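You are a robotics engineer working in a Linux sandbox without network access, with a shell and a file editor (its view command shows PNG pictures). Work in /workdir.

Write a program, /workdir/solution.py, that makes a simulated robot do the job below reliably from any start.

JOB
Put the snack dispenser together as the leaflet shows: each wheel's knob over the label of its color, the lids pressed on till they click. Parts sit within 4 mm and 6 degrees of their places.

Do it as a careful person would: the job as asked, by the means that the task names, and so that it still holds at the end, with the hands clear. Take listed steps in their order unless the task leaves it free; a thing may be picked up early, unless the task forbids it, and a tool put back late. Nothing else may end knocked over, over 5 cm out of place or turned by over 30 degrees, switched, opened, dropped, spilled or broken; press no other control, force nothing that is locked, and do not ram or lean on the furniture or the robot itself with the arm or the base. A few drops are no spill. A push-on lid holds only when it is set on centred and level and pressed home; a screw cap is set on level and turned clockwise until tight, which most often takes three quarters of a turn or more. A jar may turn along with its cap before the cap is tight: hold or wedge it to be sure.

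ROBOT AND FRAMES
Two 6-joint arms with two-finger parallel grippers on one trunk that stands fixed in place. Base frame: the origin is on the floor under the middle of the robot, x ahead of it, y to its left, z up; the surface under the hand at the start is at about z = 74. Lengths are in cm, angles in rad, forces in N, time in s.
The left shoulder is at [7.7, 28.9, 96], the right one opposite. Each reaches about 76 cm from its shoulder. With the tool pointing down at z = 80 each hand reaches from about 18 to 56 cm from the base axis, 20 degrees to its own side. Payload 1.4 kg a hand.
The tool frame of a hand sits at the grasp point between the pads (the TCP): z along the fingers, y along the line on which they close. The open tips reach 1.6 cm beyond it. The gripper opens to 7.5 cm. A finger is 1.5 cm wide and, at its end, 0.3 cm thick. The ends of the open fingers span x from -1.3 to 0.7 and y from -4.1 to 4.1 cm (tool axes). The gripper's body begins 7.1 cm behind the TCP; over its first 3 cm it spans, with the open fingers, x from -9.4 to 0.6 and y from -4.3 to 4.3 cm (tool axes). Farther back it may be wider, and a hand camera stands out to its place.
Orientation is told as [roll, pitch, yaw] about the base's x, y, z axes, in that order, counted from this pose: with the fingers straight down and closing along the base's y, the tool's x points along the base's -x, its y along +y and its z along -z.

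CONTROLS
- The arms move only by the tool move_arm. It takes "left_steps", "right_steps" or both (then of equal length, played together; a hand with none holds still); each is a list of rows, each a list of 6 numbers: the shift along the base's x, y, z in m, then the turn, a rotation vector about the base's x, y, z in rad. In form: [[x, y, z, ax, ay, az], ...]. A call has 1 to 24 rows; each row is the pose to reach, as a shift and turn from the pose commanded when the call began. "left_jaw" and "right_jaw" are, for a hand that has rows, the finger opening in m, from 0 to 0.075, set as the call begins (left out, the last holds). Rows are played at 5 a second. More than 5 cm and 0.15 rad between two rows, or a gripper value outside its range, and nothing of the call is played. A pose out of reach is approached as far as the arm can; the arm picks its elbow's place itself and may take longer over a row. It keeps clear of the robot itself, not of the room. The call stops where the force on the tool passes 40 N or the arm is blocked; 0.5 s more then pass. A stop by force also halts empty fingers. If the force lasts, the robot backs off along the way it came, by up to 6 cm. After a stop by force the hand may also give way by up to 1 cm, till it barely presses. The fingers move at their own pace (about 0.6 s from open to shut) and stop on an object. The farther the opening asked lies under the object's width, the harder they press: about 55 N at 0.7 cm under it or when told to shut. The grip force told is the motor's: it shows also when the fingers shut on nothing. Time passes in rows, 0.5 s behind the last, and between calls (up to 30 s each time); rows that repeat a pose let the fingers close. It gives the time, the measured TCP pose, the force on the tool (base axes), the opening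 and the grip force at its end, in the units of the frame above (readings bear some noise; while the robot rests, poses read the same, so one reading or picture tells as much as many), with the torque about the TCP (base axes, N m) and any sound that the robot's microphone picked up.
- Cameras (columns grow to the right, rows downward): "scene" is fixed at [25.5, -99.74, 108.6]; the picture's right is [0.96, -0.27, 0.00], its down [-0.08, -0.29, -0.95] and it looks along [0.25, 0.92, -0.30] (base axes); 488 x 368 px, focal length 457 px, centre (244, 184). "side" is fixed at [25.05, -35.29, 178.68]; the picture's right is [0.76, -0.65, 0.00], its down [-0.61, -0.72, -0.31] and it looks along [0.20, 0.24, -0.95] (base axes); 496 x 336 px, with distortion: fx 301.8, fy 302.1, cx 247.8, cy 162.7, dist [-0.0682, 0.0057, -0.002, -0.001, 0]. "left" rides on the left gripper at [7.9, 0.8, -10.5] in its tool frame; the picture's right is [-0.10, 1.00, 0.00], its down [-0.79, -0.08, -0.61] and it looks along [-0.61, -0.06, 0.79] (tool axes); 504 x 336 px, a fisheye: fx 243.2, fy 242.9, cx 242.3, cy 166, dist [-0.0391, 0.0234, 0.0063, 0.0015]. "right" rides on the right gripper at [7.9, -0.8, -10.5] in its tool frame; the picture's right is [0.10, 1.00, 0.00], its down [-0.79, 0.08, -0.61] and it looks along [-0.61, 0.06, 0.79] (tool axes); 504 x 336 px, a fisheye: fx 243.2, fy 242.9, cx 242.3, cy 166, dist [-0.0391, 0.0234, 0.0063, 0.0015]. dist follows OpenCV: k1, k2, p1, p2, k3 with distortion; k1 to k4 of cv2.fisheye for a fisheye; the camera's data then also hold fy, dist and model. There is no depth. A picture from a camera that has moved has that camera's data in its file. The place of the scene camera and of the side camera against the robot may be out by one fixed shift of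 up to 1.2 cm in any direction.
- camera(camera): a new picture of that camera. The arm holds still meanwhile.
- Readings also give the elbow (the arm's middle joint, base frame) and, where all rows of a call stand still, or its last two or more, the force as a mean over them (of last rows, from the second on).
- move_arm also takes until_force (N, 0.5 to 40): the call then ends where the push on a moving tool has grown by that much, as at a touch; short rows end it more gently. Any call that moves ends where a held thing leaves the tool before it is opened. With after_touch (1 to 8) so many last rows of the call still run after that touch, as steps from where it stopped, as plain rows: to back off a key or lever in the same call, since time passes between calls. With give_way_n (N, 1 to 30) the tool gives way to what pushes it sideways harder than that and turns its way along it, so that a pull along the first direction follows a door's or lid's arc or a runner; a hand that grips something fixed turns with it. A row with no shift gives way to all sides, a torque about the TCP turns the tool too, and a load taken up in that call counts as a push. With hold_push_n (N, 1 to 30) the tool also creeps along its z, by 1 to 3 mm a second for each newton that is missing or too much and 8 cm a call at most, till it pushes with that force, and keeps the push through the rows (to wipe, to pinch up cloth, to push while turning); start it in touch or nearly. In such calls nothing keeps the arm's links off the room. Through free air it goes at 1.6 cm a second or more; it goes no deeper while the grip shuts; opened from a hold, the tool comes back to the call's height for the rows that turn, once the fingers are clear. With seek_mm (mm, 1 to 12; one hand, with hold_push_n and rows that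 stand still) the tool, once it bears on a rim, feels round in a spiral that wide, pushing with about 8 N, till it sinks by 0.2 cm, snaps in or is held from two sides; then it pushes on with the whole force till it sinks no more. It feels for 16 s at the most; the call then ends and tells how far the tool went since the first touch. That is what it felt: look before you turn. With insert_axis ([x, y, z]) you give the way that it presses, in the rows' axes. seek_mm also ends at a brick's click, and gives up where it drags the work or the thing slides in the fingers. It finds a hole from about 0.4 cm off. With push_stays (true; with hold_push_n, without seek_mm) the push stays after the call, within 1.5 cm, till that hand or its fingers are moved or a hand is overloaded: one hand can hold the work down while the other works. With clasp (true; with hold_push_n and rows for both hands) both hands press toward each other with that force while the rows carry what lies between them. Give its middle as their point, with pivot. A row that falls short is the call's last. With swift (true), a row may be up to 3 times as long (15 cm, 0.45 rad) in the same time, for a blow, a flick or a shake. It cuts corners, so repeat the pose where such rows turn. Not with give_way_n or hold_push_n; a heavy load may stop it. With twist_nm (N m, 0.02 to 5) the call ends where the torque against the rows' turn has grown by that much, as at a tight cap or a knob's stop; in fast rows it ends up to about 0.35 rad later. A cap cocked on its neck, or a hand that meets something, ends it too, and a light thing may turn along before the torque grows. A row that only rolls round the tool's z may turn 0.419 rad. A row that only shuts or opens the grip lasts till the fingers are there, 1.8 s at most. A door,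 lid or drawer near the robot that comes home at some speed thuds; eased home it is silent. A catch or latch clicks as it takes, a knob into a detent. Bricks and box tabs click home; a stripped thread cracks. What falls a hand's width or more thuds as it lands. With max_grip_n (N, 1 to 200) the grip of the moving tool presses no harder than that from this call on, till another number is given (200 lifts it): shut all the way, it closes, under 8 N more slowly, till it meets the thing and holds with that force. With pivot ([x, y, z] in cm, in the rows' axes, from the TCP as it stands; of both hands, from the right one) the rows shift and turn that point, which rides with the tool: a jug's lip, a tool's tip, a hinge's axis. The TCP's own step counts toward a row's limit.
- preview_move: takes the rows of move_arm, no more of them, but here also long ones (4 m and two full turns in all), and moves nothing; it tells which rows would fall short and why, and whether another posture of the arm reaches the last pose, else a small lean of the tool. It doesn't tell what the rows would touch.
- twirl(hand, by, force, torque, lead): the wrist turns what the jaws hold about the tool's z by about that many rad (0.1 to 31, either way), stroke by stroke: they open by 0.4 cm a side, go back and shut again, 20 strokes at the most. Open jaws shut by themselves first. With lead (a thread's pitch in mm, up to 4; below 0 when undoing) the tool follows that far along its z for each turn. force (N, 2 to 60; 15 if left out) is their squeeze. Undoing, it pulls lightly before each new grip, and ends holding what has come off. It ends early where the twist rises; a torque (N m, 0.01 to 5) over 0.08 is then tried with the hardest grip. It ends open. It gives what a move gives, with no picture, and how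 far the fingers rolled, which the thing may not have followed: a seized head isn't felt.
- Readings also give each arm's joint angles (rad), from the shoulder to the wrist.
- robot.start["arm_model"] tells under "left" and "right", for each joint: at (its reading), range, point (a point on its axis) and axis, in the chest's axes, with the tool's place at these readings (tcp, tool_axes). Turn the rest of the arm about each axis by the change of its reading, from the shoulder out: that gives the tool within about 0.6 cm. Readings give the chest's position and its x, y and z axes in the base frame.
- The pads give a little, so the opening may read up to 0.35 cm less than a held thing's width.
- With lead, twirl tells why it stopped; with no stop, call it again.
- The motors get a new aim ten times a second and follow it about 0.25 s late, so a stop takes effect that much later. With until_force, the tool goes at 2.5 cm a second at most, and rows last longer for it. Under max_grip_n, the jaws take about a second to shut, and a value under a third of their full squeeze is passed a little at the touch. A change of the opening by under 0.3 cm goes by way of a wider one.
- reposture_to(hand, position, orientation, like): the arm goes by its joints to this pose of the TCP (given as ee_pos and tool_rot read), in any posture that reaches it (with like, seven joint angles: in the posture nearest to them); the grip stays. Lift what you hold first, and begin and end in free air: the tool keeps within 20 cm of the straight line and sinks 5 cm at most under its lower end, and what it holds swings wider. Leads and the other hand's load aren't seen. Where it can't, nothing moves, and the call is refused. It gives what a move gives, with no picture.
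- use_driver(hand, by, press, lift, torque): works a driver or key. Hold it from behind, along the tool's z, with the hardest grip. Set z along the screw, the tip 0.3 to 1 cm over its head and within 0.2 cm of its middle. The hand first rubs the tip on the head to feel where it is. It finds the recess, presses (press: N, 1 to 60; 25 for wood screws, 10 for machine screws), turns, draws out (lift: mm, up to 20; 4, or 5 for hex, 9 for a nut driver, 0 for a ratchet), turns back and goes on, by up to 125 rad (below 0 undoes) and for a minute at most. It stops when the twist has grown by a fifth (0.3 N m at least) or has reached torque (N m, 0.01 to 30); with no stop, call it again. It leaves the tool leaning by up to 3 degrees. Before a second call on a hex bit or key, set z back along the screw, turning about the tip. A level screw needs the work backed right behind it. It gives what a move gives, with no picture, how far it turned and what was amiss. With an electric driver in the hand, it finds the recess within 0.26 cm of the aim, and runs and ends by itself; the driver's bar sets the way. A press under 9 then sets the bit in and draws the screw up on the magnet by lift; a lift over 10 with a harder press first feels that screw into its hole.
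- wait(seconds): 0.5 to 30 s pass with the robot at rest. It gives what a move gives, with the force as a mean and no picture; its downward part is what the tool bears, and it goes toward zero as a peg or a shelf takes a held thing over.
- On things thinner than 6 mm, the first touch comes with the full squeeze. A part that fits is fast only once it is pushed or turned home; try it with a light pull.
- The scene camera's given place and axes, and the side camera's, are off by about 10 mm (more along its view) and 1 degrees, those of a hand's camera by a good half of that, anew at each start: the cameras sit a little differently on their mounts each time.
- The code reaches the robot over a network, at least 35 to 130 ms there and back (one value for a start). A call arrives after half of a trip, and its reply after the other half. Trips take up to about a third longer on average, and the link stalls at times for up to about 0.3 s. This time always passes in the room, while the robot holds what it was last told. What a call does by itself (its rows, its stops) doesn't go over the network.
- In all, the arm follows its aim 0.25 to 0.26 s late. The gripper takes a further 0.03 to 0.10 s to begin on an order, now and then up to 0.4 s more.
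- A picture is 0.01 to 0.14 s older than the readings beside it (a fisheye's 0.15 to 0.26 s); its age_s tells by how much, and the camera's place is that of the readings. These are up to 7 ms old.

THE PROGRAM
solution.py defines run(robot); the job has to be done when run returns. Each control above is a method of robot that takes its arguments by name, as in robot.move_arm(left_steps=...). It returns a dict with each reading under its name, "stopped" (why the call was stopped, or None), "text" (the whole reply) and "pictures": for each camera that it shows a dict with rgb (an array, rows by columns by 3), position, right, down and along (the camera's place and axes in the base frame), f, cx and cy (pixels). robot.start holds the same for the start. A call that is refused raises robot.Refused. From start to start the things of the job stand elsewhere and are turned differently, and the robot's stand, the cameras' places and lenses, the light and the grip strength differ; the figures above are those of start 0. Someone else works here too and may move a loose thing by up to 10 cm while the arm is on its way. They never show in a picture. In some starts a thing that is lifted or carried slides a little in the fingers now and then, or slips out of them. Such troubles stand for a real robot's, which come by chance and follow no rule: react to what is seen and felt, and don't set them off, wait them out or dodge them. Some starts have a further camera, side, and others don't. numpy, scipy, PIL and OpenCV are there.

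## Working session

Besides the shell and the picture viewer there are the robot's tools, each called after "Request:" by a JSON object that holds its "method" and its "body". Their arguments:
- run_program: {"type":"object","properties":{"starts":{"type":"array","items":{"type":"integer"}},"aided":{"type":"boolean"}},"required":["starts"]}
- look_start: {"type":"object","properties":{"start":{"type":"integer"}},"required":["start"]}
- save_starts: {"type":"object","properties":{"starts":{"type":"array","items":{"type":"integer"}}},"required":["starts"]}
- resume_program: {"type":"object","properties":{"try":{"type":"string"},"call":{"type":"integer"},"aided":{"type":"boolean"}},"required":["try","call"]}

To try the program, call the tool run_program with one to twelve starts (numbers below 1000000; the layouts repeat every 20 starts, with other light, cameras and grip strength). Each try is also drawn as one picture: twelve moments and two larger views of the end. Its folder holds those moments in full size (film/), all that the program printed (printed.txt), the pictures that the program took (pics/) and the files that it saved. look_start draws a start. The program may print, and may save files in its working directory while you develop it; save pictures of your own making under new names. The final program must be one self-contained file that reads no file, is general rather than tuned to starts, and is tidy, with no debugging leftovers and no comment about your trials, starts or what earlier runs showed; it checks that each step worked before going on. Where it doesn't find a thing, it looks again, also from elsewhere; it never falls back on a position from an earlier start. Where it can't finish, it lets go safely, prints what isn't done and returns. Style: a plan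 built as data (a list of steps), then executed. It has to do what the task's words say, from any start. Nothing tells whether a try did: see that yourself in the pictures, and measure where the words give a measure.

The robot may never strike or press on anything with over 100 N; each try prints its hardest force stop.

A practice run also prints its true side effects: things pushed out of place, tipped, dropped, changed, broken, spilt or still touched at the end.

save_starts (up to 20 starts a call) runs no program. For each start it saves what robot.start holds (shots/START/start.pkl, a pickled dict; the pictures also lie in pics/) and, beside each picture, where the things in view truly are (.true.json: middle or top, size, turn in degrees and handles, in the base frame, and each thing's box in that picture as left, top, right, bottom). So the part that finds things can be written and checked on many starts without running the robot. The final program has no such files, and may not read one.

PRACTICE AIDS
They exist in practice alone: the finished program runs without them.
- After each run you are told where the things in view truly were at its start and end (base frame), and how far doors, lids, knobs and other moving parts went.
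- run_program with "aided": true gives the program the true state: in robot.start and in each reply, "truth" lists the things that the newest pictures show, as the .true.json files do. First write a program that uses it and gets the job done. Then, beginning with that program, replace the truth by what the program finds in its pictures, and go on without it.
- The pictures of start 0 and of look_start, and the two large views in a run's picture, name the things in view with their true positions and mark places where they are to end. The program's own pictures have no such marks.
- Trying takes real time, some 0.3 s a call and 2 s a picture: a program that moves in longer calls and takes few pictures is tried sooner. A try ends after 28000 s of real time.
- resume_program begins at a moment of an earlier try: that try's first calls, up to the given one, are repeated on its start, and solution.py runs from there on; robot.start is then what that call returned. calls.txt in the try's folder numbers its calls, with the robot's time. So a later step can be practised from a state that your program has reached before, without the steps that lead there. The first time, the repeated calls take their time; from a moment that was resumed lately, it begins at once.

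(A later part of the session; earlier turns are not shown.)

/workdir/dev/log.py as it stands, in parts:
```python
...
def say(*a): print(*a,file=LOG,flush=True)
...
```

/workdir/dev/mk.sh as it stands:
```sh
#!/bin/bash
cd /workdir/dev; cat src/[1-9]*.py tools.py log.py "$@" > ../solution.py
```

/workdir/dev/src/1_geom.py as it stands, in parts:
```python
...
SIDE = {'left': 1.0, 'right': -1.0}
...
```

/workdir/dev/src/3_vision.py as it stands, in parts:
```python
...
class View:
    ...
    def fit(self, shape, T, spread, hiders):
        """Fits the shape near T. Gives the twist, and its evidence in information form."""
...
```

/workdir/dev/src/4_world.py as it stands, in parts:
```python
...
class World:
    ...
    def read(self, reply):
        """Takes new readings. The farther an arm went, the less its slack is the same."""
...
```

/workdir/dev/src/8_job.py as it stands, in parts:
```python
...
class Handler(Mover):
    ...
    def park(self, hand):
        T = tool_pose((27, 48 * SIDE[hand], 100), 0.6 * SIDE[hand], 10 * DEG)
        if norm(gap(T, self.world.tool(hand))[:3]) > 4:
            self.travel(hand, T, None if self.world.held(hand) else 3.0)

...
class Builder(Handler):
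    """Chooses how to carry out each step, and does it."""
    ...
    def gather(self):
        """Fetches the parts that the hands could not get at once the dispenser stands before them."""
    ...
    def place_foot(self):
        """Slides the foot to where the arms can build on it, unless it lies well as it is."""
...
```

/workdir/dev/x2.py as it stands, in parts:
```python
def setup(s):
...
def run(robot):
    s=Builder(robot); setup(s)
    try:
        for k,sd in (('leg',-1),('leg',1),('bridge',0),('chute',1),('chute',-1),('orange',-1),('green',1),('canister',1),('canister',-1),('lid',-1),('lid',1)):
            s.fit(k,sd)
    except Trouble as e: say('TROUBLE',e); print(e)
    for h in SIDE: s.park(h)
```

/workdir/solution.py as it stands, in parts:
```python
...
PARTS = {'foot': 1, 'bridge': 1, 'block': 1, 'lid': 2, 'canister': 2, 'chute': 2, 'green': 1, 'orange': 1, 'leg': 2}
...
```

```bash
cd /workdir/dev; for f in lib.py tools.py log.py x2.py fake.py t6.py all.sh t4.py sh.py; do echo "## $f"; cat $f; done; ls ../shots | head -30; ls ../shots/5 ../shots/5/pics ../start0 ../start0/pics
```

```text
## lib.py
import pickle,glob,time,sys,os
exec(''.join(open(f).read() for f in sorted(glob.glob('/workdir/dev/src/[1-9]*.py'))))
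exec(open('/workdir/dev/tools.py').read())
## tools.py
import pickle,time,os
np.set_printoptions(precision=2,suppress=True,linewidth=170)
NAMES={'dispenser foot':'foot','bridge board':'bridge','steel leg':'leg','chute':'chute','orange paddle wheel':'orange','green paddle wheel':'green','clear canister':'canister','canister lid':'lid','packing block':'block'}
def true_world(things):
    W=[]
    for t in things:
        if t['name'] not in NAMES: continue
        n=NAMES[t['name']]; z={'leg':74.4,'green':75.88,'orange':75.58}.get(n,74.)
        W.append([n,pose(rz(np.radians(t['yaw'])),(t['centre'][0],t['centre'][1],z))])
    return W
def draw(view,world,z=2,only=None):
    o=cv2.resize((255*(view.rgb[:,:,::-1].clip(0,255)/255.)**.7).astype(np.uint8),None,fx=z,fy=z,interpolation=cv2.INTER_CUBIC)
    for t in world.things:
        if only and t not in only: continue
        m=view.edges(t.shape,world.where(t),world.hiders(t))
        if not len(m.points): continue
        pos,w=view.peaks(m,3); _,q=match(pos,w,np.zeros(len(pos)),.8)
        for p,k in zip(m.pixels,q): cv2.circle(o,tuple(int(x) for x in ((p+.5)*z-.5)*16),12,(0,255,0) if k>.5 else (0,0,255),-1,cv2.LINE_AA,4)
    return np.ascontiguousarray(o[::-1,::-1])
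def tile(ims,n):
    ims=ims+[np.zeros_like(ims[0])]*(-len(ims)%n)
    return np.vstack([np.hstack(ims[i:i+n]) for i in range(0,len(ims),n)])
def dg(v): return np.r_[v[:3]*10,np.degrees(v[3:])]
## log.py
import re
LOG=open('log.txt','w'); NPIC=[0]
def say(*a): print(*a,file=LOG,flush=True)
_play=Mover.play
def play(self,hand,aims,jaw=None,**o):
    a0=self.reading(hand); ok=_play(self,hand,aims,jaw,**dict(o)); r=self.reply
    extra=[l[:230] for l in r['text'].split('\n') if not re.match(r'(left|right|chest|time)[ _]',l) and l.strip()]
    extra=[re.sub(r': the force on the tool changed.*',' FORCE',l) for l in extra]
    if len(aims)>1 or o or not ok or extra or norm(gap(a0,self.reading(hand))[:3])>.03:
        say(f"   t{r['time_s']:.0f} {hand[0]} n{len(aims)} {'' if jaw is None else 'jaw%.1f'%jaw} {list(o.values()) or ''} at{self.world.tool(hand)[:3,3]} off{dg(gap(self.reading(hand),aims[-1]))[:3].round(1)} F{np.array(r[hand+'_contact_force']).round(0)} w{r[hand+'_width']}", extra or '')
    return ok
Mover.play=play
_see=World.see; SEEN=[]
def see(self,hand,view,t,slips):
    T0=t.T.copy(); f=_see(self,hand,view,t,slips); d=dg(gap(t.T,T0))
    if f: SEEN.append(f'{t.kind[:3]}{f.support:.2f}/{f.count:.0f}'[:3]+f'{f.support*100:.0f}/{f.count:.0f}'+('' if convincing(t.kind,f) else '!')+(str(d.round(1)) if norm(d)>1.2 else ''))
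    return f
World.see=see
_look=Handler.look
def look(self,hand,*a,**k):
    SEEN.clear(); out=_look(self,hand,*a,**k); W=self.world; v=self.view; v.T=W.where(W.arms[hand].camera); NPIC[0]+=1
    import inspect; tag=inspect.stack()[1].function.strip('<>')
    cv2.imwrite(f'v{NPIC[0]:03d}_{hand[0]}_{tag}.jpg',draw(v,W,2),[1,85]); say(f'  LOOK {NPIC[0]} {hand[0]} {tag}',' '.join(SEEN))
    for h in SIDE:
        t=W.held(h)
        if t and CUR and t.kind in SEATS:
            R=inv(W.where(self.foot))@W.where(t); S=self.seat(t.kind,CUR[0]); e=min([gap(R,S@u) for u in SEATS[t.kind].turns],key=lambda e:norm(e[3:])); T,A=W.between(t,self.foot)
            if norm(e[:3])<9: say('    REL',dg(e).round(1),'sd',dg(np.sqrt(np.diag(A@W.P@A.T))).round(1))
    return out
Handler.look=look; CUR=[]
def wrapm(cls,name,fmt):
    f=getattr(cls,name)
    def g(self,*a,**k):
        say(name.upper(),fmt(self,*a,**k),f'[{time.time()-T00:.0f}s]'); return f(self,*a,**k)
    setattr(cls,name,g)
T00=time.time()
def gd(g): return f'z{g.T[:3,2]} p{g.T[:3,3]} w{g.width}'
wrapm(Handler,'grip',lambda s,h,t,g:f'{t.kind} {h} at{s.world.where(t)[:2,3]} {gd(g)}')
wrapm(Handler,'set_down',lambda s,h,t,T:f'{t.kind} {h} {T[:2,3]} {yaw_of(T)/DEG:.0f}')
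wrapm(Builder,'insert',lambda s,h,t,side:(CUR.clear(),CUR.append(side)) and f'{t.kind} {h} {side}')
## x2.py
def setup(s):
    W=s.world
    for n,T in true_world(s.robot.start['truth']):
        W.things.append(W.add(Thing(n,T),variances((.1,.1,.01),(.1,.1,.7))))
    for h in SIDE: s.look(h)
    for h in SIDE:
        k=SIDE[h]
        for p,az,t,ro in (((37,15,102),-.5,17,0),((47,30,100),-.1,20,-.5)):
            s.travel(h,tool_pose((p[0],p[1]*k,p[2]),az*k,t*DEG,ro*k),3.); s.look(h)
        s.park(h)
def run(robot):
    s=Builder(robot); setup(s)
    try:
        for k,sd in (('leg',-1),('leg',1),('bridge',0),('chute',1),('chute',-1),('orange',-1),('green',1),('canister',1),('canister',-1),('lid',-1),('lid',1)):
            s.fit(k,sd)
    except Trouble as e: say('TROUBLE',e); print(e)
    for h in SIDE: s.park(h)
## fake.py
exec(open('/workdir/dev/lib.py').read())
import json
def truth_of(s):
    out={}
    for f in glob.glob(f'/workdir/shots/{s}/pics/*.true.json'):
        d=json.load(open(f)); d=d if isinstance(d,list) else d['things']
        for t in d: out[(t['name'],tuple(t['centre']))]=t
    return list(out.values())
class Fake:
    def __init__(s,k):
        s.start=pickle.load(open(f'/workdir/shots/{k}/start.pkl','rb')); s.r=dict(s.start); s.T={h:read_pose(s.r,h) for h in SIDE}; s.rows=0; s.b=None
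    def move_arm(s,**a):
        r=dict(s.r,stopped=None,text='')
        for h in SIDE:
            if h+'_steps' in a:
                st=np.array(a[h+'_steps']); s.rows+=len(st)+3
                d=np.diff(np.vstack([np.zeros(6),st]),axis=0); assert norm(d[:,:3]).max()<.05
                Rs=Rotation.from_rotvec(np.vstack([np.zeros(3),st[:,3:]])); assert (Rs[1:]*Rs[:-1].inv()).magnitude().max()<.15
                s.T[h]=T=twist(s.T[h],st[-1]*[100,100,100,1,1,1]); r[h+'_ee_pos']=T[:3,3]; r[h+'_tool_rot']=Rotation.from_matrix(T[:3,:3]@DOWN).as_euler('xyz')
                if h+'_jaw' in a: r[h+'_width']=a[h+'_jaw']*100 or s.w
        s.r=r; return r
class Dry(Builder):
    def look(s,hand,*a,**k): return list(s.world.things)
    def press(s,*a): pass
    def grip(s,h,t,g):
        s.robot.w=g.width; s.note.append(f"{t.kind[:3]}{h[0].upper()}{np.degrees(np.arccos(-(s.world.where(t)@g.T)[2,2])):.0f}{'p' if g.width<1 else 'x' if g.cost>3 else ''}"); super().grip(h,t,g)
    def set_down(s,h,t,T): s.note[-1]+='>T'; super().set_down(h,t,T)
    def rest(s,h,t):
        super().rest(h,t)
        if t.kind=='foot': s.note[-1]+=f'>({t.T[0,3]:.0f},{t.T[1,3]:.0f},{yaw_of(t.T)/DEG:.0f})'
    def watch(s,*a,**k):
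        ok=super().watch(*a,**k)
        if not ok: s.note[-1]+='(nowatch)'
        return ok
def dry(k):
    t0=time.time(); R=Fake(k); s=Dry(R); W=s.world; s.note=[]
    for n,T in true_world(truth_of(k)): W.things.append(W.add(Thing(n,T),variances((.1,.1,.01),(.1,.1,.7))))
    try:
        for h in SIDE: s.park(h)
        s.place_foot(); s.note.append(f'[{time.time()-t0:.0f}s]'); s.gather(); s.note.append('|'); [s.fit(k) for k in ORDER for _ in range(PARTS[k])]
    except Trouble as e: s.note.append('TROUBLE '+str(e))
    print(k,f'{time.time()-t0:.0f}s sim{R.rows/5:.0f}',' '.join(s.note),flush=True); return s
if __name__=='__main__':
    for k in sys.argv[1:]: dry(int(k))
## t6.py
__name__='x'; exec(open('/workdir/dev/fake.py').read())
import traceback
_r=Planner.route
def route(self,hand,a,b,o):
    try: return _r(self,hand,a,b,o)
    except Trouble:
        cl=self.room(hand,o); e=np.array([a,b]); print([f.name for f in traceback.extract_stack()[-5:-1]],hand,'held',self.world.held(hand) and self.world.held(hand).kind,'ends',cl(e),self.world.tool_at(hand,e)[:,:3,3].round(0).tolist(),e.round(1).tolist()); raise
Planner.route=route
for k in sys.argv[1:]: dry(int(k))
## all.sh
#!/bin/bash
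cd /workdir; export OMP_NUM_THREADS=1 OPENBLAS_NUM_THREADS=1; (timeout 560 python3 dev/t6.py 0 1 2 3 4 5 6 7 8 9 > /tmp/f0.txt 2>&1 &  timeout 560 python3 dev/t6.py 10 11 12 13 14 15 16 17 18 19 > /tmp/f1.txt 2>&1; wait); cat /tmp/f0.txt /tmp/f1.txt | cut -c1-300
## t4.py
exec(open('/workdir/dev/lib.py').read())
ims=[]
for s in map(int,sys.argv[1:]):
    L=pickle.load(open(f'/workdir/runs/006_start{s}/log.pkl','rb'))
    st=dict(L[0]['start'],pictures=L[0]['pics']); W=World(st); TW=true_world(L[0]['truth'])
    for n,T in TW: t=W.add(Thing(n,T),variances((.1,.1,.01),(.1,.1,.7))); W.things.append(t)
    seq=[(h,st['pictures'][h],st) for h in SIDE]+[(l['cam'],l['pic'],l['r']) for l in L[1:]]
    for h,pic,r in seq:
        t0=time.time(); W.read(r); v=View(pic); W.see_fingers(h,v); out=[]
        for t in sorted(W.things,key=lambda t:['foot','bridge','block','lid','canister','chute','green','orange','leg'].index(t.kind)):
            f=W.see(h,v,t,[W.NUDGED*.2])
            if f: out.append(f'{t.kind[:3]} {f.support:.2f}/{f.count:.0f}'+('' if convincing(t.kind,f) else '!'))
        print(s,h[0],f'{time.time()-t0:.1f}',' '.join(out)); v.T=W.where(W.arms[h].camera); ims.append(draw(v,W,1))
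    print(np.array([dg(gap(t.T,T))[[0,1,5]] for t,(n,T) in zip(W.things,TW)]).T)
cv2.imwrite('/workdir/v/a.png',tile(ims[:12],3))
## sh.py
import sys,glob,cv2,numpy as np
run=glob.glob(f'/workdir/runs/{sys.argv[1]}*')[0]; ims=[]
for k in sys.argv[2:]:
    f=glob.glob(f'{run}/v{int(k):03d}_*')[0]; im=cv2.imread(f); im=im[60:,140:-140] if len(sys.argv)>3 else im
    if len(sys.argv)>6: im=cv2.resize(im,None,fx=.66,fy=.66,interpolation=cv2.INTER_AREA)
    cv2.putText(im,f.split('/')[-1][:-4],(5,18),0,.6,(255,255,0),2); ims.append(im)
n=1 if len(ims)==1 else 2 if len(ims)<=4 else 3
ims+=[np.zeros_like(ims[0])]*(-len(ims)%n)
cv2.imwrite('/workdir/v/a.png',np.vstack([np.hstack(ims[i:i+n]) for i in range(0,len(ims),n)]))
0
1
10
11
12
13
14
15
16
17
18
19
2
3
4
5
6
7
8
9
../shots/5:
pics
start.pkl

../shots/5/pics:
000_left.json
000_left.png
000_left.true.json
000_right.json
000_right.png
000_right.true.json
000_scene.json
000_scene.png
000_scene.true.json
000_side.json
000_side.png
000_side.true.json

../start0:
pics

../start0/pics:
000_left.json
000_left.png
000_right.json
000_right.png
000_scene.json
000_scene.png
000_side.json
000_side.png
```

View /workdir/start0/pics/000_scene.png

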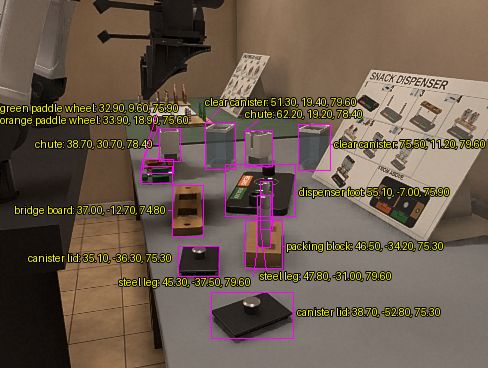

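```bash
cd /workdir/dev; python3 - <<'E'
import re
s=open('x2.py').read()
s=s[:s.index('def run(robot)')]+'''def run(robot):
    s=Builder(robot); setup(s)
    try:
        s.place_foot(); s.gather(); [s.fit(k) for k in ORDER for _ in range(PARTS[k])]
    except Trouble as e: say('TROUBLE',e); print(e)
    for h in SIDE: s.park(h)
'''
open('x2.py','w').write(s)
E
./mk.sh x2.py; ./all.sh
```

```text
0 19s sim491 briR10>T fooR15>(42,-3,-100) [6s] | legR30 legR20 briR20 chuL40 canL20>T chuL40 oraL0>T oraL37 greL12>T greL39 canL50 canL69p>T canL50 lidR40 lidR30
1 19s sim464 briR30>T fooR15>(42,-6,-101) [7s] | legR30 legR20 briR40 chuL20>T chuL50 chuL40 oraL37 greL39>T greR44 canL60 canR45p>T canR30 lidR40 lidR30
2 10s sim388 fooR15>(45,-3,-75) [4s] | legR30 legR20 briR30 chuL40 chuL50 oraL19>T oraL37 greR45 canL50 canL40 lidR40 lidR40
3 7s sim379 fooL30>(45,0,-83) [4s] | legR30 legR20 briR30 chuL40 chuL20 oraL25 greL39 canL50 canL40 lidR40 lidR40
['lift', 'grip', 'grip', 'travel'] left held None ends [4.   2.47] [[27.0, 48.0, 100.0], [33.0, -16.0, 81.0]] [[0.7, 0.0, 0.1, 1.2, -0.0, 0.1], [-0.9, 1.0, -0.5, 0.8, -0.7, 1.2]]
4 13s sim360 fooL15>(48,6,-180) [2s] | legL40 legR30 briR30 chuL40 chuL30 oraL10 greL37>T greL12 canL50 canL40 lidR10>T lidL40 TROUBLE no free way for the left arm
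5 8s sim394 [2s] | legR30 legR20 briR30 chuL40 chuL20 oraL32>T oraR45 greL0>T greL37 canL50 canL50 lidR40 lidR40
6 16s sim466 briR20>T fooL30>(42,0,155) [6s] | legR40 legR30 briR20 chuL30 chuL20 canL30>T oraL47p>T oraL0 greL25 canL40 canL60>T canL30 lidR40 lidR40
7 11s sim435 briR20>T fooR30>(42,-0,-177) [6s] | legR30 legR30 briR20 chuL40 chuL30 oraL30>T oraL39 greL38 canL40 canL45p lidR40 lidR40
8 8s sim392 fooL15>(45,0,105) [4s] | legR30 legR20 briR30 chuL40 chuL20 oraL49>T oraL12 greL25 canL50 canL50 lidR40 lidR40
['dry', 'fit', 'insert', 'travel'] left held lid ends [2.6  1.85] [[38.0, -20.0, 80.0], [34.0, 10.0, 107.0]] [[-1.0, 1.1, -0.8, 0.7, -0.1, 0.2], [-0.6, 0.0, -0.1, 1.2, -0.2, 0.5]]
9 19s sim406 briL20>T fooR30>(36,6,-61) [6s] | legL50 legR30 briL20 chuL20 chuL20 oraL0 greL0 canL60 canL45p>T canL30 lidL30 TROUBLE no free way for the left arm
10 9s sim407 fooL15>(48,0,136) [4s] | legR30 legR30 briL30 chuL30 chuL20 oraL27>T oraL0 greL0 canL50 canL40 lidR40 lidR40
11 20s sim514 briR20>T fooR30>(42,-3,-61) [8s] chuR50>T | legR30 legR30 briR20 chuR20 chuL40>T chuL20 oraL0 greL12>T greL0 canL40 canL45p>T canL30 lidR40 lidR40
12 8s sim401 [2s] greR37>T | legR30 legR20 briR40 chuR70 chuL30 oraL29>T oraL37 greR37 canL60 canL40 lidR40 lidR40
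13 15s sim426 canL20>T fooL15>(45,0,-95) [10s] | legR40 legR20 briR30 chuL30 chuL30 oraL32 greL12>T greL37 canL60 canL45p lidR40 lidR40
14 15s sim423 fooR30>(45,-6,-64) [7s] | legR30 legR20 briR20 chuL10>T chuL40 chuL30 oraL38 greL15>T greR44 canL50 canL50 lidR40 lidR40
15 7s sim406 fooR15>(45,-0,98) [2s] | legR30 legR20 briR30 chuL40 chuL30 oraL15>T oraL12 greL15>T greL0 canL55p canL62p lidR40 lidR40
16 7s sim383 fooL15>(45,-3,-67) [4s] | legR30 legR20 briL30 chuL40 chuL20 oraL0 greL27 canL50 canL60 lidR40 lidR40
17 14s sim400 [7s] | legR30 legR20 briR30 chuL50 chuL70>T chuR20 oraL16 greL37>T greR37 canL60 canL55p lidR40 lidR40
18 12s sim412 briR20>T fooR30>(39,3,-61) [7s] | legR30 legR20 briR20 chuL30 chuL20 oraL0 greL37>T greL0 canL40 canL30 lidR40 lidR40
19 10s sim404 briL40>T fooR30>(45,-0,-59) [6s] | legR30 legR30 briL40 chuL40 chuL20 oraL39 greL0 canL50 canL30 lidR40 lidR40
```

Request:
{"method": "run_program", "body": {"starts": [2,5], "aided": true}}

```text
start 2: the program ran to its end; ended at 90 s after 70 calls; force stops 0; side effects: sd leg1 is still touched; picture: runs/009_start2/film.png
truly, at the start (base frame, cm): dispenser foot middle [52.8, -9.5, 75.9], turned -150.0 degrees; bridge board middle [29.1, -10.8, 74.8], turned -95.0 degrees; steel leg middle [46.5, -29.6, 79.6], turned -72.0 degrees; chute middle [44.4, 23.6, 78.4], turned 159.0 degrees; orange paddle wheel middle [36.4, 13.3, 75.6], turned -87.0 degrees; clear canister middle [60.3, 9.3, 79.6], turned 145.0 degrees; steel leg middle [48.7, -36.2, 79.6], turned -72.0 degrees; chute middle [71.0, 21.3, 78.4], turned 0.0 degrees; green paddle wheel middle [28.0, 13.9, 75.9], turned 15.0 degrees; clear canister middle [57.4, 32.2, 79.6], turned -104.0 degrees; canister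 lid middle [29.4, -30.1, 75.3], turned -11.0 degrees; canister lid middle [36.2, -54.6, 75.3], turned 105.0 degrees; packing block middle [47.6, -32.9, 75.3], turned -72.0 degrees
truly, at the end (base frame, cm): dispenser foot middle [53.8, -2.3, 75.9], turned -108.0 degrees; bridge board middle [29.1, -10.8, 74.8], turned -95.0 degrees; steel leg middle [46.5, -29.6, 79.6], turned -72.0 degrees; chute middle [44.4, 23.6, 78.4], turned 159.0 degrees; orange paddle wheel middle [36.4, 13.3, 75.6], turned -87.0 degrees; clear canister middle [59.6, 12.5, 79.6], turned 162.0 degrees; steel leg middle [27.1, -47.9, 98.0], turned -65.0 degrees; chute middle [71.0, 21.3, 78.4], turned 0.0 degrees; green paddle wheel middle [28.0, 13.9, 75.9], turned 15.0 degrees; clear canister middle [57.4, 32.2, 79.6], turned -104.0 degrees; canister lid middle [29.4, -30.1, 75.3], turned -11.0 degrees; canister lid middle [36.2, -54.6, 75.3], turned 105.0 degrees; packing block middle [47.6, -32.9, 75.3], turned -72.0 degrees; candy chimney middle [32.5, 81.5, 76.0], turned -90.0 degrees
the foot is not where it was

start 5: the program ran to its end; ended at 423 s after 334 calls; force stops 0; side effects: sd pecan is still touched; picture: runs/009_start5/film.png
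truly, at the start (base frame, cm): dispenser foot middle [46.0, -1.0, 75.9], turned -87.0 degrees; bridge board middle [32.3, -5.9, 74.8], turned -93.0 degrees; steel leg middle [48.9, -20.6, 79.6], turned -61.0 degrees; chute middle [55.7, 25.6, 78.4], turned 147.0 degrees; orange paddle wheel middle [61.6, 15.1, 75.6], turned 139.0 degrees; clear canister middle [43.8, 29.7, 79.6], turned 112.0 degrees; steel leg middle [52.3, -26.7, 79.6], turned -61.0 degrees; chute middle [34.6, 38.8, 78.4], turned -166.0 degrees; green paddle wheel middle [31.5, 13.4, 75.9], turned 126.0 degrees; clear canister middle [66.9, 32.5, 79.6], turned 11.0 degrees; canister lid middle [35.6, -26.1, 75.3], turned 43.0 degrees; canister lid middle [38.6, -42.7, 75.3], turned 23.0 degrees; packing block middle [50.6, -23.7, 75.3], turned -61.0 degrees
truly, at the end (base frame, cm): dispenser foot middle [46.0, -1.0, 75.9], turned -87.0 degrees; bridge board middle [46.1, -0.9, 84.9], turned -87.0 degrees; steel leg middle [45.5, 9.8, 80.8], turned -28.0 degrees; chute middle [45.8, 3.8, 87.7], turned 93.0 degrees; orange paddle wheel middle [28.8, -49.7, 96.9], turned -118.0 degrees; clear canister middle [43.8, 29.7, 79.6], turned 112.0 degrees; steel leg middle [46.6, -11.8, 80.8], turned -42.0 degrees; chute middle [46.3, -5.6, 87.7], turned 93.0 degrees; green paddle wheel middle [31.5, 13.4, 75.9], turned 126.0 degrees; clear canister middle [66.9, 32.5, 79.6], turned 11.0 degrees; canister lid middle [35.6, -26.1, 75.3], turned 43.0 degrees; canister lid middle [38.6, -42.7, 75.3], turned 23.0 degrees; packing block middle [50.5, -23.7, 75.3], turned -61.0 degrees
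the orange does not go in
```

```bash
cd /workdir/runs; cut -c1-260 009_start2/log.txt | head -80
```

```text
  LOOK 1 l setup foo74/127 bri86/158 blo83/39 lid63/33[ 0.3  1.7 -0.  -0.   0.   0. ] can66/188 chu74/104 chu76/74 gre74/30 ora69/48 leg64/23 leg74/16
  LOOK 2 r setup foo69/103 bri84/122 blo83/28 lid68/76[-0.8 -3.1 -0.   0.  -0.   0.6] lid80/67 can58/109 can49/83 chu58/53 chu43/40! gre56/26 ora61/26 leg62/26
   t4 l n5 jaw3.0  at[ 37.07  15.05 101.91] off[ 0.6  0.6 -0.9] F[ 0.  1. -2.] w3.0 
  LOOK 3 l setup foo72/187 bri86/145 blo81/30 lid69/51 lid65/31 can66/118 can71/207 chu78/93 chu75/60 ora68/18 leg70/20 leg70/16
   t7 l n8 jaw3.0  at[46.76 30.24 99.99] off[-2.   2.9  0. ] F[-4. -1. -2.] w3.0 
  LOOK 4 l setup foo43/96! can53/203 can73/258[ 4.4 -2.2  0.  -0.1 -0.   0.6] chu86/24[ 3.  -2.5  0.   0.   0.  -0.2] chu68/86[ 4.8 -1.8  0.   0.   0.   0.4]
   t10 l n8 jaw3.0  at[ 27.01  47.97 100.09] off[0.2 0.  1. ] F[2. 2. 1.] w3.0 
   t13 r n10 jaw3.0  at[ 36.93 -14.91 101.83] off[-0.7  1.  -1.7] F[-5. -2. -4.] w2.98 
  LOOK 5 r setup foo74/209 bri86/56 blo82/33 can56/37 can59/110 chu70/71 gre64/36 ora68/34 leg65/31 leg66/31
   t16 r n8 jaw3.0  at[ 46.85 -30.15 100.06] off[-1.5 -1.6  0.6] F[-6. -0. -2.] w2.98 
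  LOOK 6 r setup foo76/117 blo82/53 lid72/55 can70/152 chu53/58[-3.1  1.6  0.   0.  -0.  -0.6] leg72/31 leg49/33!
   t19 r n8 jaw3.0  at[ 27.21 -47.95 100.07] off[2.  0.3 1.1] F[ 2. -2.  1.] w2.98 
GRIP foot right at[52.71 -9.51] z[ 0.    0.26 -0.97] p[10.8  -0.14  3.83] w3.1 [27s]
   t25 r n13 jaw4.7  at[ 42.84 -13.81  82.79] off[0.5 0.6 0.4] F[-1. -2.  1.] w4.68 
  LOOK 7 r grip foo77/416 bri82/121 blo83/27 lid64/99 lid60/25 leg80/13
   t28 r n5  [20] at[ 42.94 -14.21  80.09] off[-0.9  2.4  1.2] F[-1. -0.  2.] w4.68 
  LOOK 8 r grip foo74/420 bri81/120 blo83/27 lid57/100 lid53/16!
   t30 r n4  [20] at[ 43.35 -14.97  77.8 ] off[-0.3  0.3  0.9] F[-1.  0.  2.] w4.68 
   t31 r n1   at[ 43.33 -14.96  77.76] off[-0.5  0.4  0.5] F[ 0. -0.  2.] w4.68 
  LOOK 9 r grip foo75/401 bri80/95 blo84/22 lid56/104 lid43/11!
   t32 r n1   at[ 43.35 -14.88  77.79] off[-0.2 -0.1  0.3] F[-3. -1.  1.] w4.68 
   t33 r n1   at[ 43.44 -14.78  77.84] off[1.1 0.2 0.6] F[-3. -2.  1.] w4.68 
   t34 r n1   at[ 43.4  -14.74  77.84] off[1.4 0.5 0.7] F[-1. -1.  0.] w4.68 
   t34 r n1   at[ 43.24 -14.8   77.8 ] off[0.4 0.1 0.4] F[3. 0. 0.] w4.68 
   t36 r n4 jaw0.0  at[ 43.29 -14.75  77.72] off[ 0.9  0.6 -0.4] F[-3. -2.  0.] w3.17 
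   t37 r n2  [25] at[ 43.34 -14.91  77.74] off[ 0.3  5.2 -0.4] F[1. 3. 0.] w3.17 
   t38 r n3  [25] at[ 43.52 -15.39  77.73] off[-1.1 10.5 -0.5] F[ 4.  8. -0.] w3.1 
   t39 r n2  [25] at[ 44.06 -16.53  77.75] off[-1.1  8.4 -0.5] F[ 5.  4. -0.] w3.07 
   t40 r n2  [25] at[ 45.21 -17.26  77.77] off[ 5.4  1.6 -0.2] F[-1. -2.  0.] w3.1 
   t41 r n3  [25] at[ 46.06 -17.51  77.95] off[14.2 -6.7  1.7] F[-3. -7. -1.] w3.14 
   t42 r n3  [25] at[ 45.85 -16.67  77.66] off[14.  -7.1  0.8] F[-1. -6. -1.] w3.17 
   t43 r n2  [25] at[ 45.47 -16.19  77.68] off[ 2.4 -5.1 -0.3] F[-6. -5. -2.] w3.12 
   t45 r n3  [25] at[ 46.36 -16.11  77.68] off[-7.8 -6.6 -1.4] F[-8. -7. -1.] w3.07 
   t46 r n3  [25] at[ 48.12 -15.62  77.73] off[-8.  -9.4 -1.7] F[-6. -7. -2.] w3.1 
   t47 r n2  [25] at[ 49.39 -14.51  77.67] off[-2.9 -8.9 -2.3] F[-5. -6. -3.] w3.1 
   t48 r n2  [25] at[ 50.31 -13.44  77.74] off[ 4.3 -7.5 -2.1] F[-4. -6. -5.] w3.1 
   t49 r n2  [25] at[ 50.53 -12.27  77.79] off[ 7.4 -5.8 -1.6] F[-4. -4. -5.] w3.1 
   t51 r n4 jaw4.7  at[ 50.1  -11.83  78.04] off[ 3.  -1.4  0.9] F[-4. -2.  0.] w4.7 
   t53 r n8   at[ 49.09 -12.35  82.63] off[ 0.8 -0.3 -2.3] F[ 1.  0. -2.] w4.68 
  LOOK 10 r rest foo20/400! bri85/37 can48/39! chu72/87 gre63/14 ora69/49
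GRIP leg right at[ 48.68 -36.21] z[ 0.3   0.17 -0.94] p[0. 0. 7.] w2.0 [72s]
   t58 r n17 jaw4.0  at[ 47.81 -35.18  86.36] off[0.8 0.9 1.2] F[-0. -0.  2.] w3.98 
  LOOK 11 r grip blo84/83 lid62/90 leg67/56 leg69/60
   t61 r n5  [20] at[ 48.24 -35.77  83.49] off[1.  1.4 0.7] F[ 1. -0.  1.] w3.98 
   t62 r n1   at[ 48.16 -35.74  83.45] off[0.2 1.7 0.3] F[ 0. -0.  1.] w3.98 
  LOOK 12 r grip blo84/94 lid56/94 leg68/63 leg74/65
   t64 r n4  [20] at[ 48.57 -36.21  81.5 ] off[-0.3  1.7  1.2] F[-4.  1.  1.] w3.98 
  LOOK 13 r grip blo83/93 lid49/94[ 0.5  1.1  0.  -0.   0.  -2.4] leg72/66 leg73/66
   t65 r n1   at[ 48.57 -36.17  81.34] off[-0.7  1.9  0.4] F[-4.  0.  1.] w3.98 
   t67 r n4 jaw0.0  at[ 48.58 -36.22  81.3 ] off[-0.6  1.4  0. ] F[-4.  0.  1.] w1.87 
   t69 r n6   at[ 48.57 -36.27  84.58] off[-0.6  1.  -2.4] F[-0.  0. -3.] w1.87 
  LOOK 14 r lift blo83/82 lid55/96 leg67/60 leg73/61
INSERT leg right -1 [93s]
   t75 r n24   at[40.11  6.51 86.75] off[ 0.8 -1.   1.7] F[-5. -4. -1.] w1.87 
   t79 l n17 jaw3.0  at[36.48 22.31 91.45] off[-1.3 -1.  -0.1] F[3. 0. 0.] w3.0 
  LOOK 15 r observe foo13/136! bri84/35 can22/248! can59/127 chu60/21 chu42/86! gre61/60 ora69/52 leg69/61
    REL [ 1.1  0.8 44.5  0.5 -0.1 -0.7] sd [9.6 6.8 0.7 0.5 0.3 5.6]
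  LOOK 16 l observe foo19/166! bri83/77 lid66/14 can20/175! chu79/99 chu76/33 gre71/62 ora77/59 leg80/33
    REL [ 1.   1.1 44.   0.3 -0.3 -0.4] sd [9.6 6.8 0.5 0.4 0.3 5.6]
TROUBLE the foot is not where it was
   t85 l n17 jaw3.0  at[ 27.03  48.12 100.02] off[ 1.   0.5 -0.3] F[3. 2. 2.] w3.0 
   t90 r n20   at[ 27.31 -47.98  99.7 ] off[ 3.2  0.3 -2.7] F[ 3. -2.  1.] w1.87 
```

```bash
cd /workdir/runs; awk '/^GRIP orange/{p=1} p' 009_start5/log.txt | cut -c1-240 | head -120
```

```text
GRIP orange left at[61.62 15.17] z[-0.18 -0.5  -0.85] p[ 0.18 -2.64  0.86] w2.5 [388s]
   t269 r n12 jaw3.0  at[ 27.08 -47.91  99.82] off[ 1.4  0.5 -1.6] F[-2.  2. -1.] w2.95 
   t274 l n17 jaw3.7  at[61.27 16.48 80.91] off[-1.2  2.6 -1.4] F[ 7. -2. -1.] w3.71 
  LOOK 67 l grip can57/63[-1.1 -0.2  0.   0.  -0.   1.7] can62/61 ora54/75
   t276 l n5  [20] at[62.5  16.81 78.7 ] off[-0.3  2.5  1.1] F[-8.  2.  2.] w3.71 
  LOOK 68 l grip can60/44 ora57/70
   t279 l n4  [20] at[63.27 17.21 76.61] off[0.3 1.7 2.7] F[-1. -0.  1.] w3.71 
  LOOK 69 l grip can62/24 ora63/66
   t281 l n1   at[63.35 17.16 76.57] off[1.3 0.7 3.4] F[-1. -0.  1.] w3.71 
   t282 l n1   at[63.11 17.31 76.1 ] off[-0.3  1.5 -0.7] F[ 6. -2. -1.] w3.71 
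   t283 l n1   at[63.12 17.28 76.25] off[-0.7  1.3 -0.9] F[ 0. -0. -2.] w3.71 
   t284 l n1   at[63.25 17.28 76.39] off[ 0.2  1.3 -0.5] F[-2.  1. -2.] w3.71 
   t285 l n4 jaw0.0  at[63.25 17.25 76.43] off[ 0.3  1.  -0.1] F[-0. -1.  1.] w2.64 
   t287 l n6   at[63.23 17.32 79.68] off[ 0.3  1.7 -2.8] F[-2. -0. -3.] w2.64 
   t288 l n1   at[63.24 17.33 79.73] off[ 0.4  1.8 -2.3] F[-0. -0. -3.] w2.64 
  LOOK 70 l lift can56/84 ora58/61[ 0.1 -0.4 -1.6 -0.5  0.5 -0.6]
SET_DOWN orange left [30.68  2.11] -28 [413s]
   t297 l n36   at[29.71 -0.15 80.1 ] off[1.3 1.9 2. ] F[-1. -0.  1.] w2.63 
  LOOK 71 l set_down foo64/188 blo77/25 lid52/71 lid52/45 leg73/26 ora54/61
   t300 l n5   at[29.55 -0.3  77.19] off[1.9 2.6 2.3] F[-0. -0.  2.] w2.63 
   t301 l n5  [15] at[29.32 -0.37 76.26] off[0.2 2.4 4.3] F[ 1. -1.  5.] w2.63 
   t303 l n4 jaw3.7  at[29.28 -0.4  76.05] off[-0.3  2.1  2.2] F[-1.  2.  1.] w3.73 
   t305 l n8   at[30.92  0.97 80.4 ] off[-0.3  1.9  0.4] F[-2.  0. -1.] w3.73 
   t306 l n1   at[30.99  1.   80.44] off[0.4 2.2 0.7] F[-1. -1. -2.] w3.73 
  LOOK 72 l rest foo76/196 blo75/29 lid54/69 lid53/48 chu81/16 ora53/74[-1.4  0.5  0.1  0.1  0.  -0.8] leg69/28
GRIP orange right at[30.38  2.12] z[-0.15  0.69 -0.7 ] p[ 0.16 -4.11  0.77] w2.5 [441s]
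   t313 l n28 jaw3.0  at[ 26.91  48.29 100.2 ] off[0.  2.6 0.6] F[ 1.  1. -1.] w3.03 
   t317 r n16 jaw3.7  at[27.59 -4.52 80.27] off[-0.8 -2.1 -1.6] F[-0.  0.  2.] w3.65 
  LOOK 73 r grip foo72/218 bri84/25 can58/135 chu79/20 gre58/38 ora51/49 leg82/26
   t320 r n5  [20] at[28.26 -2.68 78.26] off[ 0.6 -1.9 -0.7] F[-2. -2.  2.] w3.65 
  LOOK 74 r grip foo73/195[-1.4  1.4  0.  -0.   0.  -0.4] bri85/17 can57/135 chu76/14 gre59/26 ora59/47
   t322 r n4  [20] at[28.51 -1.23 76.37] off[ 0.7  0.5 -0.8] F[-1. -3.  0.] w3.65 
  LOOK 75 r grip foo71/169 can53/128 chu78/11 gre45/17! ora62/41
   t324 r n1   at[28.57 -1.35 76.35] off[ 1.3  1.2 -1.1] F[ 1.  2. -2.] w3.65 
   t325 r n1   at[28.46 -1.46 76.32] off[ 0.5  1.  -1.7] F[ 1.  2. -3.] w3.65 
   t326 r n1   at[28.48 -1.53 76.35] off[ 0.3  0.5 -1.7] F[ 2.  2. -3.] w3.65 
   t328 r n4 jaw0.0  at[28.46 -1.51 76.4 ] off[ 0.2  0.7 -1.2] F[ 1.  1. -0.] w2.62 
   t330 r n6   at[28.44 -1.64 79.79] off[ 0.2 -0.7 -2.4] F[ 1.  0. -5.] w2.62 
  LOOK 76 r lift foo74/231 bri82/23 can54/72 chu80/38 gre58/27 ora56/30[ 0.2  1.3 -0.6  0.9 -1.  -1.6]
INSERT orange right -1 [466s]
   t335 r n18   at[40.82  2.95 96.48] off[-0.1  0.6 -2.2] F[-0. -0.  1.] w2.62 
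   t339 l n17 jaw3.0  at[ 49.22  13.51 104.85] off[1.2 2.1 1.9] F[-8.  1. -4.] w3.03 
  LOOK 77 r observe foo74/84 bri78/175 blo86/22 can77/35 can69/140 chu78/141 chu75/158 leg56/15! leg63/21 ora65/32[-1.4 -0.1  0.5 -0.1 -2.6  0.2]
    REL [-0.4 -0.2 75.6  1.9 -0.4 -1.2] sd [1.1 0.5 0.4 1.4 0.7 0.7]
  LOOK 78 l observe foo82/35 bri77/17 blo74/22 lid69/37 chu66/89 ora62/51[ 1.2 -0.5 -0.2  2.   2.8 -0.6]
    REL [-0.6 -1.4 74.8 -0.9 -2.3 -0.3] sd [0.4 0.6 0.4 1.2 0.7 0.9]
   t342 r n3   at[40.9   2.77 95.34] off[-0.1 -1.2 -2.3] F[0. 1. 2.] w2.62 
  LOOK 79 r observe foo77/140 bri78/177 blo86/20 can77/31 can69/140 chu80/121 chu75/156 leg59/18 leg63/23 ora64/31[-1.1 -0.2  0.2 -0.1 -2.7  0. ]
    REL [ 3.   1.3 64.5  2.5 -0.3 -2.1] sd [0.9 0.4 0.4 1.1 0.6 0.7]
  LOOK 80 l observe foo78/37 bri75/16 blo78/21 lid73/27 lid42/15! chu69/72 chu63/23 ora62/48[ 1.1 -0.3 -0.5  1.2  1.2 -0.5]
    REL [ 3.   0.1 63.8  1.2 -1.6 -1.7] sd [0.4 0.4 0.3 0.9 0.5 0.6]
   t346 r n1   at[40.93  2.9  95.27] off[ 0.1 -1.1 -3. ] F[0. 0. 0.] w2.62 
   t346 r n1   at[40.97  2.9  95.35] off[ 0.7 -1.3 -2.4] F[-3. -1. -1.] w2.62 
   t347 r n1   at[40.91  2.99 95.36] off[ 0.4 -0.6 -2.3] F[-2. -2. -1.] w2.62 
   t354 r n28  [14] at[41.24  3.18 89.11] off[3.5 2.1 4.2] F[-2. -2.  5.] w2.62 
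  LOOK 81 r observe foo79/272 bri77/168 blo86/21 can75/114 can58/134 chu64/64 chu74/35 leg61/33 leg73/27 ora74/25[-1.4 -0.   0.4  0.  -1.9  0.3]
    REL [ 0.2  4.6  3.3  2.7  1.3 -1.1] sd [0.9 0.5 0.5 1.  0.9 0.9]
  LOOK 82 l observe foo79/32 bri72/13 blo79/21 chu74/82 chu68/49 ora60/16[ 1.  -0.   0.  -0.4  1.5  0.3]
    REL [-0.1  3.6  2.7  1.5  1.8 -0.5] sd [0.6 0.4 0.4 1.  0.7 0.7]
   t360 r n13   at[40.63  2.9  94.63] off[ 0.1  0.2 -3.6] F[ 0. -1. -3.] w2.62 
  LOOK 83 r observe foo75/197 bri77/178 blo86/20 can80/62 can68/140 chu80/111 chu76/145 leg57/22 leg60/24 ora62/32
    REL [ 1.3 -2.2 55.  -0.9 -0.8 -0.5] sd [0.6 0.4 0.3 0.9 0.5 0.5]
  LOOK 84 l observe foo74/37 bri71/11 blo82/21 lid62/23 lid53/20! chu70/68[-0.1 -0.4  0.1  1.   0.6  0.3] chu63/36 ora68/47[ 0.8 -0.2 -0.6  0.5  0.6 -0.3]
    REL [ 0.5 -1.5 55.1 -1.5 -1.4 -0.4] sd [0.4 0.4 0.3 0.8 0.4 0.5]
   t363 r n1   at[40.78  2.85 94.69] off[-0.2 -0.5 -4.2] F[ 4.  3. -0.] w2.62 
   t363 r n1   at[40.79  2.85 94.77] off[-0.4 -0.9 -4.6] F[ 3.  2. -0.] w2.62 
   t364 r n1   at[40.75  2.9  94.81] off[-1.1 -0.8 -5.1] F[4. 3. 1.] w2.62 
   t365 r n1   at[40.78  2.95 94.9 ] off[-1.2 -0.5 -5. ] F[ 1.  0. -2.] w2.62 
   t366 r n1   at[40.85  3.03 95.07] off[-0.8  0.4 -3.9] F[-0. -2. -4.] w2.62 
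   t373 r n27  [14] at[41.1   3.   89.11] off[2.2 0.9 2.4] F[-2. -2.  4.] w2.62 
  LOOK 85 r observe foo79/277 bri77/168 blo86/19 can73/120 can57/132 chu72/68 chu77/38 leg64/33 leg69/29 ora74/25[-1.5 -0.1  0.1  0.1 -2.   0.3]
    REL [ 1.2  3.   3.6  2.8  1.1 -2. ] sd [0.9 0.5 0.5 0.9 0.9 0.8]
  LOOK 86 l observe foo77/34 bri67/15 blo77/21 lid32/10! chu73/95 chu66/49 ora65/22[ 0.   0.1  1.3 -0.3  1.4  0.1]
    REL [ 0.5  3.4  2.9  1.8  1.4 -1.2] sd [0.5 0.4 0.4 0.9 0.6 0.6]
   t378 r n13   at[40.61  2.8  94.79] off[ 0.6 -0.8 -3.9] F[-2. -1. -3.] w2.62 
   t379 r n1   at[40.64  2.83 94.88] off[ 0.9 -0.5 -2.9] F[-1. -1. -1.] w2.62 
  LOOK 87 r observe foo76/192 bri75/178 blo86/15 can79/63 can68/139 chu83/106 chu76/151 leg60/22 leg63/23 ora61/32
    REL [ 0.3 -1.4 58.2 -0.5 -0.4 -0.4] sd [0.5 0.4 0.3 0.8 0.5 0.5]
  LOOK 88 l observe foo76/36 bri78/13 blo80/21 lid59/23 lid53/20! chu70/78 chu57/28 ora68/51[ 1.6 -0.1 -2.   0.3  2.2 -0.2]
    REL [ 0.6 -3.6 58.5 -2.3 -0.8  0.8] sd [0.4 0.5 0.4 0.9 0.7 0.7]
   t381 r n1   at[40.69  2.99 94.84] off[-0.7 -0.5 -4.1] F[ 2.  2. -1.] w2.62 
   t382 r n1   at[40.85  2.99 94.87] off[-0.8 -0.8 -4.4] F[ 4.  3. -1.] w2.62 
   t383 r n1   at[40.85  3.04 94.93] off[-1.3 -0.5 -4.4] F[ 1. -1. -3.] w2.62 
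   t384 r n1   at[40.97  3.02 94.99] off[-0.7 -0.8 -4.4] F[-2. -2. -2.] w2.62 
   t391 r n27  [14] at[41.28  3.17 89.08] off[2.7 0.7 3. ] F[-2. -2.  6.] w2.62 
   t391 r n1   at[41.3   3.26 89.1 ] off[2.9 1.6 3.2] F[-4. -5.  4.] w2.62 
  LOOK 89 r observe foo79/261 bri76/175 blo86/14 can75/117 can59/129 chu72/60 chu73/37[-0.7  0.4  0.4 -0.4 -0.7 -0.3] leg70/33 leg68/32 ora69/25
    REL [0.8 2.1 3.4 0.8 1.1 0.4] sd [0.9 0.5 0.6 1.  1.  0.9]
  LOOK 90 l observe foo79/32 bri73/12 blo77/20 chu72/94 chu65/49 ora66/19
    REL [0.7 3.  3.4 1.  1.1 0. ] sd [0.5 0.4 0.4 1.  0.7 0.7]
   t396 r n13   at[40.74  3.14 94.57] off[-0.1  0.7 -3.9] F[ 2.  1. -2.] w2.62 
  LOOK 91 r observe foo74/177 bri77/180 blo86/13 can79/59 can67/140 chu77/96 chu75/142[ 0.8 -0.4 -0.1  0.3  0.7  0.5] leg63/23 leg66/24 ora67/27
    REL [-1.6 -3.  55.9 -1.6 -0.8 -0.1] sd [0.6 0.5 0.4 0.9 0.6 0.6]
  LOOK 92 l observe foo76/37 bri73/11 blo81/21 lid66/19 lid56/20! chu73/89 chu61/42 ora67/50
    REL [-1.7 -1.9 56.3 -1.2 -0.8 -0.5] sd [0.4 0.4 0.3 0.7 0.4 0.6]
   t399 r n1   at[40.79  3.05 94.66] off[-1.1  0.4 -4.3] F[ 3.  4. -0.] w2.62 
   t400 r n1   at[41.01  3.   94.8 ] off[ 0.2 -0.1 -3.9] F[ 4.  4. -0.] w2.62 
   t401 r n1   at[41.    2.98 94.84] off[ 0.4 -0.3 -4.2] F[ 2.  2. -1.] w2.62 
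   t402 r n1   at[40.93  3.02 94.92] off[-0.1 -0.2 -4. ] F[ 4.  3. -1.] w2.62 
   t409 r n27  [14] at[41.31  3.16 89.07] off[3.7 1.1 3. ] F[-1. -0.  4.] w2.62 
  LOOK 93 r observe foo80/254 bri77/177 blo85/12 can72/117 can60/129 chu73/56 chu71/43[-0.9  0.5  0.3 -0.1 -0.4 -0.5] leg70/34 leg74/33 ora68/26[-0.8 -0.1  0.3  0.2 -2.1  0.3]
    REL [ 1.2  3.4  4.   3.4  1.3 -1.9] sd [0.9 0.5 0.5 0.9 0.9 0.8]
  LOOK 94 l observe foo80/32 bri74/13 blo78/20 chu74/98 chu68/50 ora70/19
    REL [ 0.9  3.2  3.7  2.7  1.4 -1.4] sd [0.5 0.4 0.4 0.9 0.6 0.6]
TROUBLE the orange does not go in
   t415 l n16 jaw3.0  at[ 27.    48.31 100.19] off[1.1 2.9 1.6] F[2. 2. 1.] w3.03 
   t423 r n31   at[ 26.51 -48.12  99.81] off[-4.  -1.4 -2.5] F[ 1. -1.  0.] w2.62 
```

```bash
cd /workdir/runs; awk '{print substr($0,1,110)}' 009_start5/calls.txt | sed -n '250,275p'; python3 - <<'E'
import glob,cv2,numpy as np
ims=[]
for k in (79,80,81,82):
    f=glob.glob(f'/workdir/runs/009_start5/v{k:03d}_*')[0]; im=cv2.imread(f); ims.append(im[60:,140:-140])
cv2.imwrite('/workdir/v/a.png',np.vstack([np.hstack(ims[:2]),np.hstack(ims[2:])]))
E
ls 009_start5 | grep -v '^v'; ls 009_start5/pics | head -5
```

```text
250 317.8 s move_arm
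251 317.9 s camera
252 319.8 s move_arm
253 320.7 s move_arm
254 320.8 s camera
255 322.5 s move_arm
256 323.4 s move_arm
257 323.5 s camera
258 324.4 s move_arm
259 325.2 s move_arm
260 326.1 s move_arm
261 327.7 s move_arm
262 329.5 s move_arm
263 330.4 s move_arm
264 330.5 s camera
265 335.1 s move_arm
266 339.1 s move_arm
267 339.9 s move_arm
268 340.1 s camera
269 341.0 s move_arm
270 341.1 s camera
271 342.5 s move_arm
272 343.3 s move_arm
273 343.4 s camera
274 344.4 s move_arm
275 344.6 s camera
calls.txt
film
film.png
log.txt
pics
printed.txt
solution.py
000_left.json
000_left.png
000_right.json
000_right.png
000_scene.json
```

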